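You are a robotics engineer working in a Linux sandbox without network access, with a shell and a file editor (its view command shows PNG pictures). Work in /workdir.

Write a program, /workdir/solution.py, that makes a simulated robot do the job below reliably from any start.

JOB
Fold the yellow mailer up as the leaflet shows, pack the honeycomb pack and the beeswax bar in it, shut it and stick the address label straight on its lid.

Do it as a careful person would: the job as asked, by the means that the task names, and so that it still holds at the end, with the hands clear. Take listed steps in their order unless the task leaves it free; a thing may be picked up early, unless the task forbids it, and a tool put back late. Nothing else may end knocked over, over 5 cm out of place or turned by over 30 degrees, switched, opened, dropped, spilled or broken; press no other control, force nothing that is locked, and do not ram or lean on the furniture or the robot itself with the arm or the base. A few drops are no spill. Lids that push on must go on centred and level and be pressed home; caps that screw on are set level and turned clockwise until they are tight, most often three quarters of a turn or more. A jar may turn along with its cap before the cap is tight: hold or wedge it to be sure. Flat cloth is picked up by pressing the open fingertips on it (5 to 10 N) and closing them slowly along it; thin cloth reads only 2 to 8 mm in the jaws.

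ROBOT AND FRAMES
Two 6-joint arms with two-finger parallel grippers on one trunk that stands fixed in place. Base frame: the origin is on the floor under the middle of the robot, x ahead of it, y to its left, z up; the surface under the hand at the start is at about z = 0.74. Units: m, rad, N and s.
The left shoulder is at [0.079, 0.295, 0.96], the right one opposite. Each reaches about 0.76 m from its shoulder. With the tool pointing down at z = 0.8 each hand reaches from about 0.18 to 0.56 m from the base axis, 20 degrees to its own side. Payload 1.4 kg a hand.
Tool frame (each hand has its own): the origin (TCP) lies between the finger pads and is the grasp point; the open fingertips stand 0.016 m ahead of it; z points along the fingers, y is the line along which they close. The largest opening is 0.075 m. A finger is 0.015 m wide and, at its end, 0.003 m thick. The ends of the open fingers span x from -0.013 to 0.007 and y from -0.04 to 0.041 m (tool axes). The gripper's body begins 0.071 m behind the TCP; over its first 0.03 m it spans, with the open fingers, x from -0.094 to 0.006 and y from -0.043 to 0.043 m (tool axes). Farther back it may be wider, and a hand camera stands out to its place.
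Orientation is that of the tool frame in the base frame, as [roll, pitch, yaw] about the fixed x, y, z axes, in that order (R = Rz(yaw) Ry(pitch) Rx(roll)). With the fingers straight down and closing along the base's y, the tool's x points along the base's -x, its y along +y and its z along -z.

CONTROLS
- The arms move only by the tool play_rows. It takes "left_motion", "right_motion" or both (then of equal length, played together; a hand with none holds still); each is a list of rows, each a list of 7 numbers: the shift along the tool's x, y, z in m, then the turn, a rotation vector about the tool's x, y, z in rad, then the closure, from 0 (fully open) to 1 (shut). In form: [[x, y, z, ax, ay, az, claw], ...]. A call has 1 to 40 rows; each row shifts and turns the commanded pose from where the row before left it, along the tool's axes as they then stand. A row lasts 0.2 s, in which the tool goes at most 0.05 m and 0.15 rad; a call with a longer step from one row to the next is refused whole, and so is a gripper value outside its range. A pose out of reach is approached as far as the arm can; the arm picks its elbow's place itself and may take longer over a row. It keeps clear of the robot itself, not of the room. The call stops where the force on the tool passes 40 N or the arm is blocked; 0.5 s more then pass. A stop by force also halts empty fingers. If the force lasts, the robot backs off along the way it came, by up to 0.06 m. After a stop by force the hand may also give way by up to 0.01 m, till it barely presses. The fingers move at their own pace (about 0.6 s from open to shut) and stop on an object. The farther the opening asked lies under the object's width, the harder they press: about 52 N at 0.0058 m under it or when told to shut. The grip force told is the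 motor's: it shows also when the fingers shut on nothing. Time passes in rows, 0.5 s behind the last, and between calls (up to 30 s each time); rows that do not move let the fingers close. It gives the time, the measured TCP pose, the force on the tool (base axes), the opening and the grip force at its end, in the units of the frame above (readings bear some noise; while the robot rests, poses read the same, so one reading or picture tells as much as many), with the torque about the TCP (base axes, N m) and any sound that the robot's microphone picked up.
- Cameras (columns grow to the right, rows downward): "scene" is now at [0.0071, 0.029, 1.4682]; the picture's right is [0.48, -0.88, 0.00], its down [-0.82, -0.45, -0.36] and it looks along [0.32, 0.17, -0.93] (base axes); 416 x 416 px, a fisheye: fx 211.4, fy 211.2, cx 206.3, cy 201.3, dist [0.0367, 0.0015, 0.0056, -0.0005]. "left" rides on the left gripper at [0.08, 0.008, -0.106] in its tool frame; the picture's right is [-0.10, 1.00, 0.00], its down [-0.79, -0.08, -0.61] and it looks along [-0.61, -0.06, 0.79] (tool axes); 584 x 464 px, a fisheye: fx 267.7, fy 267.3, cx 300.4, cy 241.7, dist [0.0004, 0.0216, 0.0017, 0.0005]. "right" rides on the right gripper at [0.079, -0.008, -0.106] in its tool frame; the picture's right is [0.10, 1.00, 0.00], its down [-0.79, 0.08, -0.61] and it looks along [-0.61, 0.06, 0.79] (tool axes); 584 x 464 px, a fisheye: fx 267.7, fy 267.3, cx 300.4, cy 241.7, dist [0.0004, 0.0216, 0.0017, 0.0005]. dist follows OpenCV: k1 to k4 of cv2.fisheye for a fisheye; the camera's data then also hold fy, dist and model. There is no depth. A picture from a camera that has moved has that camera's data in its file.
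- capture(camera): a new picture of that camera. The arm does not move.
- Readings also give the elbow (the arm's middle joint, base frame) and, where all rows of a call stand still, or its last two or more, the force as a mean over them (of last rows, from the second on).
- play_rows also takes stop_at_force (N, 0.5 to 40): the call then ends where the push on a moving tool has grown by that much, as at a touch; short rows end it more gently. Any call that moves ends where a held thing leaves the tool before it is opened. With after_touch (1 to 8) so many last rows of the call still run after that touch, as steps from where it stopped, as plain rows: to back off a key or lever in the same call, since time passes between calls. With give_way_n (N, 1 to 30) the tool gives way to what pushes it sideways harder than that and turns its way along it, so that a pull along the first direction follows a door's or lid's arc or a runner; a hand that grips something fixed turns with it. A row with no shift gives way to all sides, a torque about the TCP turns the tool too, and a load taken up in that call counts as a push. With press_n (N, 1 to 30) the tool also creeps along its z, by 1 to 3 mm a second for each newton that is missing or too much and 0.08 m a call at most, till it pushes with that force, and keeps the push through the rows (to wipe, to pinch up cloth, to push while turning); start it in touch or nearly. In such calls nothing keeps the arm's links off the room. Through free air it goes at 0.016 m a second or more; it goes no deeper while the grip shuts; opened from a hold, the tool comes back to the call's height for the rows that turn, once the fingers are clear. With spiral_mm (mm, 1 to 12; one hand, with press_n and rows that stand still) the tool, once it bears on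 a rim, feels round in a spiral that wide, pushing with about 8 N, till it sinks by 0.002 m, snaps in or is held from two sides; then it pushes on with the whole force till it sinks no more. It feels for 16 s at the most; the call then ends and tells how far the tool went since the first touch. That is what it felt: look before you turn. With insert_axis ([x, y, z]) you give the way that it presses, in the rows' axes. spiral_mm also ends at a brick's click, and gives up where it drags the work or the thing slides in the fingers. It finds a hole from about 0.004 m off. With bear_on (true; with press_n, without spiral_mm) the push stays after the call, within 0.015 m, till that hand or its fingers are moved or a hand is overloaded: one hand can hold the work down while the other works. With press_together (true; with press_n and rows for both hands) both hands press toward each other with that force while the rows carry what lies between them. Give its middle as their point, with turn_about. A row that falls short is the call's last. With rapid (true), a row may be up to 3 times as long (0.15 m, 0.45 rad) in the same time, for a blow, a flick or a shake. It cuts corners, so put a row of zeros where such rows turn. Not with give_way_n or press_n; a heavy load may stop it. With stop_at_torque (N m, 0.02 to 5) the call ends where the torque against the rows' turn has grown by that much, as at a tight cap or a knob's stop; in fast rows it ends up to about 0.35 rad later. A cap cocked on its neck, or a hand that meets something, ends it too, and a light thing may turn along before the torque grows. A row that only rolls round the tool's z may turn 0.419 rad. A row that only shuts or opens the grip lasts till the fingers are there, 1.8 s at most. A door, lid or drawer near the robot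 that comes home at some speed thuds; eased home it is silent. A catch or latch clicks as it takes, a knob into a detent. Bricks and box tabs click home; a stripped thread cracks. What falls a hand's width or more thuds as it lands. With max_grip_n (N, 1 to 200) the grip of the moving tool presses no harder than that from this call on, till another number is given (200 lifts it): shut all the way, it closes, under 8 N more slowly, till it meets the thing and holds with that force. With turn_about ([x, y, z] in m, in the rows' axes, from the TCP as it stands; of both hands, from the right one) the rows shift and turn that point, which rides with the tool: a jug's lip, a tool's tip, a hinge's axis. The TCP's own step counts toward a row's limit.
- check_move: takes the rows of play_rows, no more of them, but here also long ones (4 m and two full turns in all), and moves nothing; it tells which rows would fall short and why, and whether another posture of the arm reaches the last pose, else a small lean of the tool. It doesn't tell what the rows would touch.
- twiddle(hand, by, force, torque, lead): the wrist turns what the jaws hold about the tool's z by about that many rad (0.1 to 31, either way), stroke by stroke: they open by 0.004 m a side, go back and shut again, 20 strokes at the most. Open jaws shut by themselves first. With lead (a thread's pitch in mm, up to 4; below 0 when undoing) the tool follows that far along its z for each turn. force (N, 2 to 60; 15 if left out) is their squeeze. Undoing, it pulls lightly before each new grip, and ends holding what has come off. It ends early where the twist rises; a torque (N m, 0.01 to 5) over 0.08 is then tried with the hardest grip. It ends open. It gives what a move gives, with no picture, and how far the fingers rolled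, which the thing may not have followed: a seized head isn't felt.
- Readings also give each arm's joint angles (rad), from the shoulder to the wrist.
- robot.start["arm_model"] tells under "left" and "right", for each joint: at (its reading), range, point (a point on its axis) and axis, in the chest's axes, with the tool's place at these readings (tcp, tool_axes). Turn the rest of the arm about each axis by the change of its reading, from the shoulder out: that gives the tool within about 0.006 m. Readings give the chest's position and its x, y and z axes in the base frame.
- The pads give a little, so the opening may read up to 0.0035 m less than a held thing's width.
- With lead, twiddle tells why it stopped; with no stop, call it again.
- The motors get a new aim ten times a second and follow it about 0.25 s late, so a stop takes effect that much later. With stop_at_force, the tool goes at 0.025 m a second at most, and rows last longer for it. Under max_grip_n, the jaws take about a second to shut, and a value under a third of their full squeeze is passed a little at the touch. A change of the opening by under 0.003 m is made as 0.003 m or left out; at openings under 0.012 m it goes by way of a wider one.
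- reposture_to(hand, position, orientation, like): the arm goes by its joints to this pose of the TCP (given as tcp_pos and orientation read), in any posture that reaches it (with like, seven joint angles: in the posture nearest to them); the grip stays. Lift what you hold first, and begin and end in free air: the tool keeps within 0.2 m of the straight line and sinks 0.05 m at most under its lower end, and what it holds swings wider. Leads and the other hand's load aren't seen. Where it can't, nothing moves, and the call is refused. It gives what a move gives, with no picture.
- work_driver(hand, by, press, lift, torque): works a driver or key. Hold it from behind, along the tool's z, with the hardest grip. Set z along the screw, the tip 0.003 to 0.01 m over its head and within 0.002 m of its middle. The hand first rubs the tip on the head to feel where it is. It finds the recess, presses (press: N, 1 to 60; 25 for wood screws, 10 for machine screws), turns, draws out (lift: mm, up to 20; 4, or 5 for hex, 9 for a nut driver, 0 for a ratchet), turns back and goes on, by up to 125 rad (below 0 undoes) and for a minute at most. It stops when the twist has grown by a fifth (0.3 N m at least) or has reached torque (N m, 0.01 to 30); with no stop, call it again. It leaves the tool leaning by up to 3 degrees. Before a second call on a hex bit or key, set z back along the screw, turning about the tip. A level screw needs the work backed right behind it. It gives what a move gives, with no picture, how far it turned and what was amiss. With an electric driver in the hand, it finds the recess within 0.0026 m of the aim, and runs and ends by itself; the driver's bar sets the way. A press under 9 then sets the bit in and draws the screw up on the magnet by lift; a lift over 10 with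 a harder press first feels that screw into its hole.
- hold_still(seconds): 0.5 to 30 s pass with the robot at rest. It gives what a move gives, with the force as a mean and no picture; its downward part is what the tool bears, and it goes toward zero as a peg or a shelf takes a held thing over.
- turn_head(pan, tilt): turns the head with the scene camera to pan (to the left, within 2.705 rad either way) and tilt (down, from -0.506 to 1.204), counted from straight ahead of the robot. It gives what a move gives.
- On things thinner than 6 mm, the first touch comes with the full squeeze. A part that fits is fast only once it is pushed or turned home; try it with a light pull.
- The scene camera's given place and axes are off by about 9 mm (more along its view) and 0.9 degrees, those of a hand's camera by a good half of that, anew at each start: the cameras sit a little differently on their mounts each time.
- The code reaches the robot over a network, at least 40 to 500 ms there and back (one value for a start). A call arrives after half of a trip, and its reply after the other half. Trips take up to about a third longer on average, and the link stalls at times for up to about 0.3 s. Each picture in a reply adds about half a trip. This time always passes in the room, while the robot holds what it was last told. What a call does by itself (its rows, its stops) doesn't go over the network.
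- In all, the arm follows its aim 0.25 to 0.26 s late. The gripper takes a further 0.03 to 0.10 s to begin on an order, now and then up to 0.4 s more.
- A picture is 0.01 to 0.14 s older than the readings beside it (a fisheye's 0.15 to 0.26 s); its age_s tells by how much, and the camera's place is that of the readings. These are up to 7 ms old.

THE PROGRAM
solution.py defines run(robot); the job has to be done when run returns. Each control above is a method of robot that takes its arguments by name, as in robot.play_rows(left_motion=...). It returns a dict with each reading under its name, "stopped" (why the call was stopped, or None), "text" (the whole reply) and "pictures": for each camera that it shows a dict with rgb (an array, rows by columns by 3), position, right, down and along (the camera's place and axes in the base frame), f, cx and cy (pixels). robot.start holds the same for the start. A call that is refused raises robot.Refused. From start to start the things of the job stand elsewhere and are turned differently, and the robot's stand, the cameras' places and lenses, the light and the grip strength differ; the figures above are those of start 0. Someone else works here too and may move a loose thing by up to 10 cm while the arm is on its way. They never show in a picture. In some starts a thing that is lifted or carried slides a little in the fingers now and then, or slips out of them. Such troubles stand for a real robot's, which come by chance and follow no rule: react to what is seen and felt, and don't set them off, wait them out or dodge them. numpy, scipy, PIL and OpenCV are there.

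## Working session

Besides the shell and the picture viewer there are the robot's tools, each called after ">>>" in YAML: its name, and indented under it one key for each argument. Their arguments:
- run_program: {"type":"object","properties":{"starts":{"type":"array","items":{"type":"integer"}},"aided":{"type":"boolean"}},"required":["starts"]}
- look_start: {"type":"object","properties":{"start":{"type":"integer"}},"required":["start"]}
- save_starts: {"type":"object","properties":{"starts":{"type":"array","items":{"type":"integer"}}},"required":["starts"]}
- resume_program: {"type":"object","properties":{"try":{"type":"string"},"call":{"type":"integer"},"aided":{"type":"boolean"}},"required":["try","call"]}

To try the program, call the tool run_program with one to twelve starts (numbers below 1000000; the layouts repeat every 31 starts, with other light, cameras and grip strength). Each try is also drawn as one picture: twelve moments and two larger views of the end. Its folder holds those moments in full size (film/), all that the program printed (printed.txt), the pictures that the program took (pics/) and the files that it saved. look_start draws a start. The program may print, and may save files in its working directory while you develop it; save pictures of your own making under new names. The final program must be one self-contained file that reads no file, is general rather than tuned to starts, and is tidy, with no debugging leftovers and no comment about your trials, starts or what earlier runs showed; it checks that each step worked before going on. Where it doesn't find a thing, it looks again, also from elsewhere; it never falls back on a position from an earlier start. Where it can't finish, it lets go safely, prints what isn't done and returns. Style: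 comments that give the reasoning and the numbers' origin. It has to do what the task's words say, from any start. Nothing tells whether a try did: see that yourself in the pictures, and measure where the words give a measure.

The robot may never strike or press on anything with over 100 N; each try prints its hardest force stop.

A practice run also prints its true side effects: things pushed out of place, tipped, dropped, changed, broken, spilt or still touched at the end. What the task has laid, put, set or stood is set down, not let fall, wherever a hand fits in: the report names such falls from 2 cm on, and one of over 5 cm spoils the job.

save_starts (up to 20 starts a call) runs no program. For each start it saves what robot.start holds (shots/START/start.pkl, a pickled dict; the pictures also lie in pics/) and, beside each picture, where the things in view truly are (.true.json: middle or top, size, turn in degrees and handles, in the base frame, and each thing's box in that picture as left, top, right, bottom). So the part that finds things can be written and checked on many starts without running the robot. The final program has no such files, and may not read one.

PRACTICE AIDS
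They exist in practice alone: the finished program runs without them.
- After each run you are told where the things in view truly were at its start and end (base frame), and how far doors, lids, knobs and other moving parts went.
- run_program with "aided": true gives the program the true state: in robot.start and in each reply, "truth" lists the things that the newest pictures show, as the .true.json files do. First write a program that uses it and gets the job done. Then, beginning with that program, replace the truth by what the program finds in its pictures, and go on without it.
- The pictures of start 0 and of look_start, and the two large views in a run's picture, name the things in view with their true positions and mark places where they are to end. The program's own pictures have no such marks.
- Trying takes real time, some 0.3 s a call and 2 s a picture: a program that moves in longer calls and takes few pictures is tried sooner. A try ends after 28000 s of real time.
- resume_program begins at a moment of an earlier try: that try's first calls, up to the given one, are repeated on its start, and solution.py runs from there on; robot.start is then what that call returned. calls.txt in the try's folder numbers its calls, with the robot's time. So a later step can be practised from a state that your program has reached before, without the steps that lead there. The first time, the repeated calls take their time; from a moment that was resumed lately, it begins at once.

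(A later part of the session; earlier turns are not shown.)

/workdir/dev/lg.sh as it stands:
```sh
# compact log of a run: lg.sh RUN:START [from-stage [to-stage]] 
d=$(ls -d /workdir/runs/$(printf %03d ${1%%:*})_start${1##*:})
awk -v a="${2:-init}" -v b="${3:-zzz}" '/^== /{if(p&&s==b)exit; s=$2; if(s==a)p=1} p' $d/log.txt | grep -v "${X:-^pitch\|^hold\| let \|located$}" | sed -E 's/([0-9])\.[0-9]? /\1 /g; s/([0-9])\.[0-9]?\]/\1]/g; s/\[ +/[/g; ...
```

```bash
cd /workdir/dev; ./lg.sh 50:6 survey cal2 | grep -v steered; ./lg.sh 50:6 lc | grep -v "look"; echo; for s in 19 23; do ./lg.sh 50:$s rbe rbe | head -3;  ./lg.sh 50:$s rc; done
```

```text
== survey 87 42 132
 spot scene feeder (436,-394,61) score0.77 found1.00 err(-8.7,8.9,-0.1)
 spot scene label (396,-373,61) score0.82 found1.00 err(-12.2,9.4,-0.5)
 spot scene bar (335,331,177) score0.63 found1.00 err(-13.1,5.4,-1.9)
 spot scene pack (464,306,-3) score0.82 found1.00 err(-11.9,9.0,-0.9)
stations [((0.4), (-0.025)), ((0.4), (0.035)), ((0.39), (0.07))]
== bring 87 43 140
 look (455,0,50) err(-4.2,14.4,0.3) found0.48 moved(3,-15,-0)
25 press l:[32 150 0] lag[2 -0 -2] F[-1 3 8] r:[-136 -45 0] lag[-2 -1 -2] F[-2 1 7] M(4,-14,-0)
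26 dragged l:[38 147 0] lag[8 -2 -1] F[-5 3 6] r:[-142 -45 1] lag[-7 -0 -1] F[3 -1 3] M(21,10,10)
 look (444,-61,20) err(-9.7,10.4,0.4) found0.56 moved(21,10,10)
 look (444,-61,20) err(-9.6,10.7,0.5) found0.53 moved(10,-10,-0)
32 press l:[-73 167 0] lag[0 2 -2] F[1 -2 7] w0 g40 r:[13 -105 0] lag[-0 0 -2] F[3 -0 10] M(9,-11,-1)
33 dragged l:[-71 170 -0] lag[3 5 -2] F[-7 -4 7] r:[32 -96 -2] lag[17 8 -4] F[9 -0 10] M(62,61,34)
 look (484,-102,-6) err(-13.6,5.5,0.3) found0.64 moved(61,61,34)
 look (484,-102,-6) err(-13.8,5.5,0.3) found0.62 moved(14,-6,-0)
39 press l:[-120 167 -0] lag[-0 2 -2] F[0 0 9] r:[-45 -91 0] lag[-0 -1 -2] F[0 -0 8] M(14,-6,-0)
40 dragged l:[-118 171 -0] lag[1 6 -2] F[-2 -5 7] r:[-48 -92 1] lag[-3 -2 -1] F[1 1 1] M(36,27,12)
 look (429,-100,-38) err(-16.4,-4.1,-0.4) found0.39 moved(36,27,12)
 look (429,-100,-38) err(-14.7,-2.9,0.2) found0.47 moved(16,4,0)
46 press l:[-121 197 0] lag[-1 2 -2] F[0 1 9] w0 g40 r:[-31 -92 0] lag[1 -1 -2] F[1 1 9] M(15,3,-0)
47 dragged l:[-116 203 0] lag[3 8 -2] F[-0 0 6] r:[-33 -92 1] lag[-3 -2 -1] F[2 2 0] M(29,21,6)
 look (406,-92,-54) err(-14.4,-7.2,0.1) found0.47 moved(29,21,6)
 look (406,-92,-54) err(-13.1,-7.0,0.4) found0.48 moved(14,7,-0)
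53 press l:[-198 17 0] lag[-2 1 -1] F[1 0 7] w0 g40 r:[44 -32 0] lag[1 -2 -2] F[0 0 8] M(13,7,-0)
54 dragged l:[-201 25 -1] lag[-6 10 -4] F[-0 -6 3] r:[40 -21 1] lag[-4 8 -1] F[2 -3 3] M(18,13,14)
 look (411,-43,-76) err(-10.3,-10.9,0.1) found0.79 moved(18,11,14)
 look (411,-43,-76) err(-9.9,-11.0,0.3) found0.73 moved(10,11,-0)
60 press l:[-198 -13 0] lag[-2 1 -1] F[-1 -2 6] w0 g40 r:[30 -30 -0] lag[0 -0 -2] F[-1 3 8] M(10,11,-0)
61 dragged l:[-199 -10 0] lag[-4 4 -2] F[0 -5 7] r:[28 -29 0] lag[-1 0 -2] F[3 -1 4] M(9,13,8)
 look (413,-34,-82) err(-8.5,-11.7,0.3) found0.80 moved(9,13,8)
 look (413,-34,-82) err(-8.3,-11.7,0.3) found0.77 moved(9,12,-0)
67 press l:[-197 -28 0] lag[-2 1 -1] F[0 3 7] r:[32 -16 -0] lag[2 -1 -2] F[-0 -1 8] M(8,12,-0)
68 dragged l:[-199 -27 0] lag[-4 3 -2] F[1 -4 6] w0 g40 r:[26 -13 0] lag[-3 1 -2] F[3 -2 4] M(6,15,5)
 look (415,-31,-85) err(-7.9,-12.4,0.2) found0.77 moved(6,15,5)
 look (415,-31,-85) err(-7.8,-12.4,0.2) found0.76 moved(8,12,-0)
74 press l:[-197 -29 0] lag[-2 0 -1] F[-0 -2 6] r:[30 14 -0] lag[0 -0 -2] F[0 -1 7] M(8,12,-0)
75 dragged l:[-198 -28 0] lag[-3 1 -2] F[1 -0 9] w0 g40 r:[27 16 0] lag[-2 1 -1] F[2 0 5] M(7,15,4)
 look (415,-32,-86) err(-7.5,-12.4,0.3) found0.80 moved(7,15,4)
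 look (415,-32,-86) err(-7.4,-12.4,0.3) found0.80 moved(8,12,-0)
81 press l:[-198 -28 0] lag[-3 1 -1] F[-0 -0 6] r:[31 28 -0] lag[1 -1 -2] F[-1 2 8] M(7,12,-0)
82 dragged l:[-198 -25 1] lag[-3 4 -1] F[0 -2 7] r:[30 26 -0] lag[0 -3 -2] F[-0 0 8] M(8,14,3)
 look (414,-33,-88) err(-7.2,-12.7,0.3) found0.81 moved(8,14,2)
 look (414,-33,-88) err(-7.7,-12.7,0.3) found0.75 moved(7,13,-0)
88 press l:[-47 -106 0] lag[-2 -1 -1] F[-3 -1 7] r:[182 -15 0] lag[1 0 -2] F[1 0 8] M(8,13,-0)
89 dragged l:[-49 -107 0] lag[-4 -2 -2] F[2 -1 9] r:[180 -15 0] lag[0 -0 -1] F[2 6 11] M(6,13,1)
 look (413,-31,-89) err(-7.2,-12.9,0.3) found0.76 moved(6,13,1)
== cal2 254 133 327
== lc 512 233 564
174 touch l:[-226 -8 -0] lag[-2 -1 1] F[-0 0 1] M(8,13,-0)
175 pushed l:[-214 -7 0] lag[2 -0 1] F[-9 -1 -0] w30 g4 M(8,13,-0)
176 cracked l:[-181 -2 49] lag[13 4 -3] F[-0 3 -1] M(8,13,-0)
178 touch l:[-225 -8 -0] lag[-1 -1 2] F[-0 -1 1] M(8,13,-0)
179 pushed l:[-214 -7 0] lag[2 -0 2] F[-7 2 -0] w30 g4 M(8,13,-0)
180 cracked l:[-183 -3 49] lag[11 3 -3] F[-0 -0 -2] M(8,13,-0)
182 touch l:[-225 -9 0] lag[-1 -2 2] F[-0 -0 1] M(8,13,-0)
183 pushed l:[-214 -8 1] lag[2 -1 2] F[-9 4 -1] w30 g4 M(8,13,-0)
184 cracked l:[-180 -3 50] lag[14 3 -3] F[-1 -2 -2] M(8,13,-0)
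== swap 544 248 592
== rfe 550 251 597
190 hold l:[-47 13 -4] lag[-7 -8 -7] F[0 2 16] M(8,13,-0)
193 pinched r:[129 -63 37] lag[-0 -0 -0] F[1 -1 1] w2 g51 M(8,13,-0) front=86 Rfe=-3
194 ear r:[111 -30 39] lag[-0 -0 -0] F[2 -4 2] w2 g51 M(8,13,-0) Rfe=60
195 ear r:[76 -31 39] lag[-0 -1 -0] F[1 -3 2] w2 g51 M(8,13,-0) Rfe=120
196 ear r:[62 -46 38] lag[0 -0 -0] F[-1 -1 2] w2 g51 M(8,13,-0) Rfe=156
== rc 591 264 643
202 touch r:[223 -7 -0] lag[-0 -0 1] F[0 -1 6] M(8,13,-0)
203 pushed r:[210 -6 0] lag[-6 0 1] F[7 -3 3] w30 g4 M(4,13,-0)
204 cracked r:[182 -1 48] lag[-12 5 -4] F[0 0 -2] M(3,13,-0)
206 touch r:[222 -5 -0] lag[-1 1 1] F[0 -1 6] M(3,13,-0)
207 pushed r:[209 -5 0] lag[-7 1 1] F[8 4 3] w30 g3 M(3,13,-0)
208 cracked r:[181 -1 47] lag[-13 5 -5] F[0 -0 -2] M(1,13,-1)
210 touch r:[223 -7 -0] lag[-0 -0 1] F[-0 -0 6] M(1,13,-1)
211 pushed r:[207 -6 0] lag[-9 0 1] F[7 1 3] w30 g3 M(1,13,-1)
212 cracked r:[182 -2 47] lag[-12 5 -5] F[0 -0 -1] M(1,13,-1)
== raise 622 279 677
220 pinched l:[-96 91 38] lag[-1 -1 1] F[0 0 0] w2 g51 M(6,12,-1)
221 up l:[-97 51 46] lag[-2 -6 -4] F[1 -3 11] w2 g51 M(5,10,-1) back=44
224 pinched r:[94 56 51] lag[-0 -0 0] F[1 -3 0] w2 g51 M(5,10,-1) Rbe=88
228 up r:[93 22 35] lag[-1 -0 0] F[0 -2 9] w2 g51 M(5,12,-1) back=89
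229 bear r:[91 20 33] lag[-3 -2 -2] F[2 -3 14] w2 g51 M(5,13,-0) Rbe=90
== lr 657 295 712
231 beside l:[-229 -15 8] lag[-2 -1 1] F[-0 -0 3] M(8,14,0)
232 (178, 47) l:[-180 -15 47] lag[-2 -1 0] F[0 0 0] M(8,14,0)
233 (78, 78) l:[-79 -15 78] lag[-1 -1 0] F[-1 -2 2] M(8,14,0)
234 (73, 15) l:[-73 -15 16] lag[-0 -1 1] F[0 0 2] M(7,14,0)
235 shut l:[-94 -15 12] lag[0 -1 2] F[3 0 6] w2 g51 M(8,13,1)
236 eased l:[-94 -15 12] lag[0 -1 2] F[1 -0 3] w2 g9 M(8,13,1)
237 wiped l:[-97 -6 5] lag[-3 7 1] F[1 -4 9] w2 g8 M(7,16,-1) front=92
239 open l:[-83 -13 6] lag[-1 1 -0] F[-0 0 -2] M(7,16,-1) front=85
242 pressed l:[-108 -41 46] lag[-16 -27 -14] F[-2 -2 0] M(7,16,-1)
243 off l:[-91 -13 74] lag[0 0 -0] F[2 3 -0] w0 g40 M(7,16,-1)
FAILED [('left inner', 0.8)]

== rbe 215 111 279
 look (402,8,-92) err(-5.0,-1.1,1.0) found0.94 moved(5,1,-1)
70 hold l:[-55 25 -0] lag[-0 -0 -3] F[-1 -2 20] w0 g46 M(5,1,-1)
== rc 449 200 518
 look (406,9,-93) err(-4.4,-0.8,0.9) found0.65 moved(4,1,-1) Lt0/9
151 touch r:[225 -6 0] lag[1 0 2] F[0 2 1] M(4,1,-1)
152 pushed r:[214 -5 0] lag[-2 1 1] F[10 0 1] w30 g4 M(4,1,-1)
153 cracked r:[194 -5 50] lag[-0 1 -3] F[4 -1 0] w30 g2 M(4,1,-1) Ro=2 Rt=32 Ri=17
== raise 462 207 531
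 look (406,9,-93) err(-5.4,-1.0,0.8) found0.72 moved(4,1,-1) Lt0/9 Rt0/10
161 pinched l:[-96 90 39] lag[-1 -2 2] F[-2 -6 1] w1 g59 M(6,1,-1) Lbe=90
162 up l:[-96 53 49] lag[-1 -4 -1] F[-0 -3 12] w1 g59 M(6,2,-1) back=44
165 pinched r:[95 54 52] lag[0 -2 1] F[1 -2 2] w1 g59 M(6,2,-1)
169 up r:[96 18 32] lag[1 -4 -2] F[-1 0 5] w1 g59 M(6,2,-1) back=88
170 bear r:[94 16 30] lag[-0 -6 -4] F[3 -2 9] w2 g59 M(6,2,-1)
== lr 494 223 563
 look (407,9,-93) err(-6.9,-1.2,0.4) found0.69 moved(6,2,-1) Lt0/9 Rt0/10
172 beside l:[-227 -16 8] lag[-0 -2 1] F[-1 0 1] w0 g45 M(7,1,-0)
173 (178, 47) l:[-185 -11 45] lag[-7 2 -1] F[-2 -1 0] w0 g45 M(7,1,-0) Lt=41 Li=17
174 (78, 78) l:[-77 -13 83] lag[0 1 5] F[-0 0 4] M(8,1,-0) Lo=78 Lt=50 Li=15
175 (73, 15) l:[-70 -10 19] lag[2 3 4] F[1 0 2] M(8,1,-0) Lo=90 Lt=99 Li=57
stopped: stopped in row 6 (right hand): the force on the tool passed its limit at 40 N (the readings are from after the stop); the commanded pose is now the measured one []
177 shut l:[-94 -3 20] lag[0 0 0] F[-0 0 0] w8 g44 M(7,2,-0) Lt=72 Li=108
178 eased l:[-94 -8 15] lag[-0 5 5] F[-1 -6 11] w8 g44 M(7,2,-0)
 >> heard: click, click
179 wiped l:[-95 -1 6] lag[-1 12 2] F[-0 -3 7] w9 g4 M(6,4,-1) Lt=82 Li=99
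181 open l:[-82 -13 6] lag[-0 0 -0] F[-0 -0 -1] M(5,1,0) Rbe=92
184 pressed l:[-92 -19 57] lag[-0 -5 -3] F[-0 -0 16] w0 g41 M(5,1,0) Lt=87 Li=93
185 off l:[-92 -13 73] lag[-0 0 -1] F[0 0 -1] w0 g41 M(5,1,0)
== shift 527 239 603
 look (407,10,-93) err(-8.0,-0.7,0.7) found0.49 moved(5,1,0) Lt97/87 Rt0/10
188 pinched l:[-94 -13 34] lag[-0 0 0] F[-1 -2 0] w8 g59 M(6,1,-1)
192 carried l:[-94 -13 34] lag[-0 0 0] F[2 2 0] w8 g59 M(7,2,-1) front=88
193 bear l:[-92 -16 32] lag[1 -2 -1] F[-2 1 10] w8 g59 M(7,1,-1)
== rr 543 248 622
 look (401,68,-91) err(-5.0,-1.4,1.1) found0.67 moved(7,1,-1) Rt0/10
195 beside r:[214 2 21] lag[-12 16 14] F[0 -1 2] w0 g46 M(5,1,-1)
196 (178, 47) r:[168 2 63] lag[-9 16 16] F[0 1 -3] w0 g45 M(5,1,-1)
197 (78, 78) r:[71 2 101] lag[-6 16 23] F[2 -2 2] M(5,1,-1)
198 (73, 15) r:[60 9 41] lag[-12 23 26] F[0 -0 1] M(5,1,-1)
199 shut r:[83 8 31] lag[-10 22 21] F[-3 2 -1] w0 g45 M(5,1,-1)
200 eased r:[83 8 31] lag[-10 22 21] F[-2 2 -1] w0 g46 M(5,1,-1)
201 wiped r:[87 23 25] lag[-7 37 21] F[0 -0 1] w0 g45 M(5,1,-1) Rbe=88
203 open r:[71 12 31] lag[-10 26 24] F[-1 1 -2] M(5,1,-1) Rbe=75
206 pressed r:[96 -17 65] lag[4 -3 4] F[2 -2 0] w0 g46 M(5,1,-1)
207 off r:[85 2 96] lag[-7 16 21] F[-0 -0 -1] w0 g45 M(5,1,-1)
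FAILED [('right inner', 1.6)]
== rbe 182 93 244
 look (402,14,-88) err(2.1,-2.4,-0.4) found0.94 moved(-2,2,0)
56 hold l:[-57 24 -0] lag[-2 -0 -3] F[-1 -1 18] M(-2,2,0)
== rc 421 185 490
 look (403,16,-89) err(0.7,-2.2,-0.7) found0.69 moved(-1,2,0)
140 touch r:[224 -7 -0] lag[0 -0 1] F[1 -3 7] M(-1,2,1)
141 pushed r:[216 -7 0] lag[-0 -0 1] F[10 -1 6] w31 g4 M(-1,2,1)
142 cracked r:[197 -7 47] lag[2 -0 -5] F[5 0 0] w30 g2 M(-1,2,1) Rt=27 Ri=23
== raise 433 192 503
 look (403,17,-89) err(1.2,-2.2,-0.5) found0.80 moved(-1,2,1)
150 pinched l:[-94 90 37] lag[-0 -2 0] F[0 -0 0] w2 g50 M(-3,1,-0)
151 up l:[-94 54 47] lag[0 -3 -3] F[1 4 3] w2 g50 M(-4,1,0) back=44
154 pinched r:[95 56 48] lag[0 -1 -2] F[-0 1 0] w2 g50 M(-4,1,0)
158 up r:[95 20 31] lag[1 -2 -4] F[-1 0 5] w2 g50 M(-3,1,-1) back=89 Rbe=88
159 bear r:[94 18 29] lag[0 -4 -5] F[1 -1 9] w2 g50 M(-3,1,-1)
== lr 464 208 534
 look (402,18,-90) err(0.4,-2.8,-0.8) found0.69 moved(-3,1,-1)
161 beside l:[-228 -15 7] lag[-1 -1 0] F[-0 0 1] M(-0,3,1)
162 (178, 47) l:[-186 -10 44] lag[-8 3 -2] F[-3 0 -0] M(4,4,1) Lo=3 Lt=35 Li=14 Rbe=91
163 (78, 78) l:[-77 -13 81] lag[0 0 3] F[-0 -0 2] M(3,4,1) Lo=65 Lt=68
 >> stopped in row 11 (left hand): the held thing left the tool; the commanded pose is now the measured one
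stopped: stopped in row 11 (left hand): the held thing left the tool; the commanded pose is now the measured one []
165 (73, 15) l:[-75 -3 31] lag[0 0 0] F[-1 0 0] w38 g2 M(3,6,1) tilt1 Lfe=89 Lo=88 Lt=78 Li=61
166 shut l:[-89 -8 14] lag[5 5 4] F[4 0 8] w8 g50 M(4,5,1) Lo=90 Lt=68 Li=112
167 eased l:[-89 -7 14] lag[5 6 4] F[2 -0 6] w9 g9 M(3,5,1) Lt=73 Li=107
 >> heard: click, click
168 wiped l:[-91 -0 8] lag[2 13 4] F[0 -5 10] w9 g9 M(2,7,-0) Lt=80 Li=100
170 open l:[-82 -12 7] lag[-0 2 0] F[1 1 -2] M(-0,5,0)
173 pressed l:[-94 -19 57] lag[-2 -5 -3] F[-0 0 16] M(-0,5,0)
174 off l:[-93 -13 73] lag[-1 0 -1] F[0 0 -2] M(-0,5,0)
== shift 498 224 575
 look (404,18,-90) err(-0.4,-3.4,-0.8) found0.45 moved(-0,5,0) Lt92/80
177 pinched l:[-93 -12 35] lag[0 1 1] F[0 -0 1] w8 g50 M(-1,4,0)
181 carried l:[-91 -11 35] lag[3 2 1] F[2 3 0] w8 g50 M(2,4,0)
182 bear l:[-89 -14 33] lag[4 -0 -0] F[-0 2 13] w8 g50 M(2,4,0)
== rr 513 233 593
 look (404,78,-90) err(2.2,-2.3,-0.2) found0.64 moved(2,4,0) Lt90/80 Li90/100
184 beside r:[217 3 18] lag[-9 17 11] F[1 -2 2] M(-2,2,0)
185 (178, 47) r:[170 3 60] lag[-7 17 13] F[-0 -0 -2] M(-2,2,0)
186 (78, 78) r:[74 3 98] lag[-3 17 20] F[2 -2 2] M(-2,2,0)
187 (73, 15) r:[62 12 39] lag[-10 26 24] F[1 -1 0] M(-2,2,0)
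188 shut r:[86 11 30] lag[-8 25 20] F[-3 2 -1] M(-2,2,0) Rbe=88
189 eased r:[86 11 30] lag[-8 25 20] F[-2 1 -0] M(-2,2,0)
190 wiped r:[89 24 24] lag[-5 38 20] F[0 -1 1] M(-2,2,0) Rbe=86
192 open r:[72 13 28] lag[-9 27 21] F[-2 2 -2] M(-2,2,0) Rbe=72
195 pressed r:[97 -15 63] lag[5 -1 2] F[0 -0 1] M(-2,2,0) Rbe=75
196 off r:[86 3 93] lag[-5 17 18] F[0 0 -3] M(-2,2,-0)
FAILED [('right inner', 5.4)]
```

```bash
cd /workdir/runs; for s in 5 6 19 23; do echo "-- $s"; awk '/^== /{s=$2} s~/^(rbe|lbe|lc|rc)$/' 050_start$s/log.txt | grep "touch\|pushed\|cracked\|hold\|pitch" | sed -E 's/\[ +/[/g; s/ +/ /g; s/ \]/]/g' | cut -c1-140 | head -$([ $s = 6 ] && echo 30 || echo 0); done; for s in 5 19 23; do awk '/^== /{s=$2} s~/^(lc|rc)$/' 050_start$s/log.txt | grep "touch\|pushed\|cracked\|pitch" | sed -E 's/\[ +/[/g; s/ +/ /g; s/ \]/]/g' | cut -c1-140; done
```

```text
-- 5
-- 6
pitch right back ear 10
hold 1.0 [-55. 25. 2.6] [0. 0. -1.] [-0.9 -0.3 0.]
110 hold l:[-57.6 24.8 -1.7] lag[-2.6 -0.2 -4.3] F[-2.1 -2.8 16.5] w0.0 g39 M(8,12,-0)
pitch right back ear 0
112 touch r:[153.4 83.3 0.1] lag[-1.1 1.3 2.1] F[0.8 -3.8 3.8] M(8,12,-0)
113 pushed r:[143. 83.3 0.8] lag[-4.5 1.3 1.8] F[9.5 -6.3 1.8] w30.7 g4 M(8,12,-0)
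114 cracked r:[133.2 83.9 34.8] lag[-1.6 1.9 -5.5] F[4.6 -0.3 0.9] w30.4 g2 M(8,12,-0) Rbe=38
pitch left back ear 10
hold 1.0 [55. 25. 2.6] [0.2 0.3 -0.9] [-0.9 -0.3 -0.2]
160 hold r:[58.5 23.2 -1.6] lag[3.5 -1.8 -4.2] F[-0.5 1.9 19.7] w0.0 g38 M(7,13,-0)
pitch left back ear 0
162 touch l:[-157.3 79.9 0.2] lag[-2.8 -2.1 2.2] F[-1.4 -3.6 1.5] M(7,13,-0)
163 pushed l:[-144.6 83. 1.2] lag[2.9 1. 2.1] F[-9.5 -4. -0.1] w30.7 g3 M(7,13,-0)
164 cracked l:[-133.2 83.6 36.2] lag[1.6 1.6 -4.2] F[-5.9 -5.8 0.4] M(7,14,-1) Lbe=41
pitch left inner 0
174 touch l:[-226.7 -8.3 -0.2] lag[-2.7 -1.3 1.8] F[-0.6 0.5 1.2] M(8,13,-0)
175 pushed l:[-214.7 -7.7 0.3] lag[2.3 -0.7 1.6] F[-9.2 -1.6 -0.1] w30.8 g4 M(8,13,-0)
176 cracked l:[-181.8 -2.3 49.1] lag[13.1 4.7 -3.9] F[-0.1 3.1 -1.8] M(8,13,-0)
178 touch l:[-225.3 -8.2 -0.] lag[-1.3 -1.2 2.] F[-0.4 -1.1 1.3] M(8,13,-0)
179 pushed l:[-214.7 -7.8 0.8] lag[2.3 -0.8 2.] F[-7.9 2.6 -0.2] w30.8 g4 M(8,13,-0)
180 cracked l:[-183.3 -3.2 49.9] lag[11.6 3.8 -3.2] F[-0.1 -0.1 -2.7] M(8,13,-0)
182 touch l:[-225.1 -9. 0.3] lag[-1.1 -2. 2.3] F[-0.2 -0.8 1.5] M(8,13,-0)
183 pushed l:[-214.8 -8.4 1.3] lag[2.2 -1.4 2.1] F[-9. 4.3 -1.] w30.8 g4 M(8,13,-0)
184 cracked l:[-180.8 -3.1 50.1] lag[14.1 3.9 -3.3] F[-1. -2.2 -2.] M(8,13,-0)
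pitch right inner 0
202 touch r:[223.8 -7.1 -0.2] lag[-0.2 -0.1 1.8] F[0.3 -1.6 6.7] M(8,13,-0)
203 pushed r:[210.7 -6.5 0.3] lag[-6.3 0.5 1.7] F[7.5 -3.1 3.4] w30.7 g4 M(4,13,-0)
204 cracked r:[182. -1.6 48.5] lag[-12.9 5.4 -4.3] F[0. 0.8 -2.2] M(3,13,-0)
206 touch r:[222.7 -5.8 -0.3] lag[-1.3 1.2 1.7] F[0.6 -1.5 6.5] M(3,13,-0)
207 pushed r:[209.4 -5.4 0.5] lag[-7.6 1.6 1.9] F[8.1 4.1 3.5] w30.8 g3 M(3,13,-0)
-- 19
-- 23
pitch left inner 0
142 touch l:[-224.2 -7.6 -0.6] lag[-0.2 -0.6 1.4] F[0.1 -1.8 2.7] M(-5,-1,0)
143 pushed l:[-214.4 -7.4 -1.] lag[2.6 -0.4 0.7] F[-10.3 -0.7 1.2] w30.7 g4 M(-5,-1,0)
144 cracked l:[-194.9 -6.8 47.7] lag[0.1 0.2 -4.8] F[-3.4 3.6 -0.4] w30.4 g2 M(-5,-1,0) Lt=31 Li=20
pitch right inner 0
162 touch r:[225.8 -6.6 1.2] lag[1.8 0.4 3.2] F[-0.3 -0.4 1.9] M(-5,-2,1)
163 pushed r:[215.8 -6.8 1.6] lag[-1.2 0.2 1.5] F[9.2 -1.8 0.4] w30.7 g5 M(-5,-2,1)
164 cracked r:[194.8 -6.3 51.8] lag[-0.2 0.7 -2.5] F[2.7 4.7 -0.3] w30.2 g1 M(-5,-2,1) Ro=3 Rt=33 Ri=16
pitch left inner 0
131 touch l:[-227.2 -7.8 0.2] lag[-3.2 -0.8 2.2] F[-1.1 2.7 4.1] M(5,1,-1)
132 pushed l:[-215.6 -7.6 0.5] lag[1.4 -0.6 1.4] F[-9.9 3.9 4.3] w30.7 g4 M(4,1,-1)
133 cracked l:[-196.4 -6.9 49.6] lag[-1.4 0.1 -3.7] F[-4.4 -1.8 1.1] w30.2 g1 M(4,1,-1) Lo=2 Lt=30 Li=18
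pitch right inner 0
151 touch r:[225.3 -6.9 0.6] lag[1.3 0.1 2.6] F[0.3 2. 1.] M(4,1,-1)
152 pushed r:[214.3 -5.9 0.9] lag[-2.7 1.1 1.3] F[10.2 0.9 1.3] w30.7 g4 M(4,1,-1)
153 cracked r:[194.3 -5.4 50.5] lag[-0.7 1.6 -3.2] F[4.1 -1.6 0.3] w30.2 g2 M(4,1,-1) Ro=2 Rt=32 Ri=17
pitch left inner 0
120 touch l:[-225.2 -8.2 -0.6] lag[-1.2 -1.2 1.4] F[-0.9 2.2 5.9] M(-2,3,0)
121 pushed l:[-213.4 -8.1 -0.1] lag[3.6 -1.1 1.7] F[-10.6 -1.5 5.1] w30.8 g4 M(-2,3,0)
122 cracked l:[-196.5 -7.4 47.] lag[-1.5 -0.4 -5.5] F[-5.4 -1.1 -0.6] w30.4 g2 M(-2,3,0) Lo=3 Lt=28 Li=16
pitch right inner 0
140 touch r:[224.7 -7. -0.3] lag[0.7 -0. 1.7] F[1. -3. 7.4] M(-1,2,1)
141 pushed r:[216.5 -7.2 0.3] lag[-0.5 -0.2 1.7] F[10.7 -1. 6.3] w31.0 g4 M(-1,2,1)
142 cracked r:[197.7 -7. 47.1] lag[2.8 -0. -5.8] F[5.9 0. 0.6] w30.6 g2 M(-1,2,1) Rt=27 Ri=23
```

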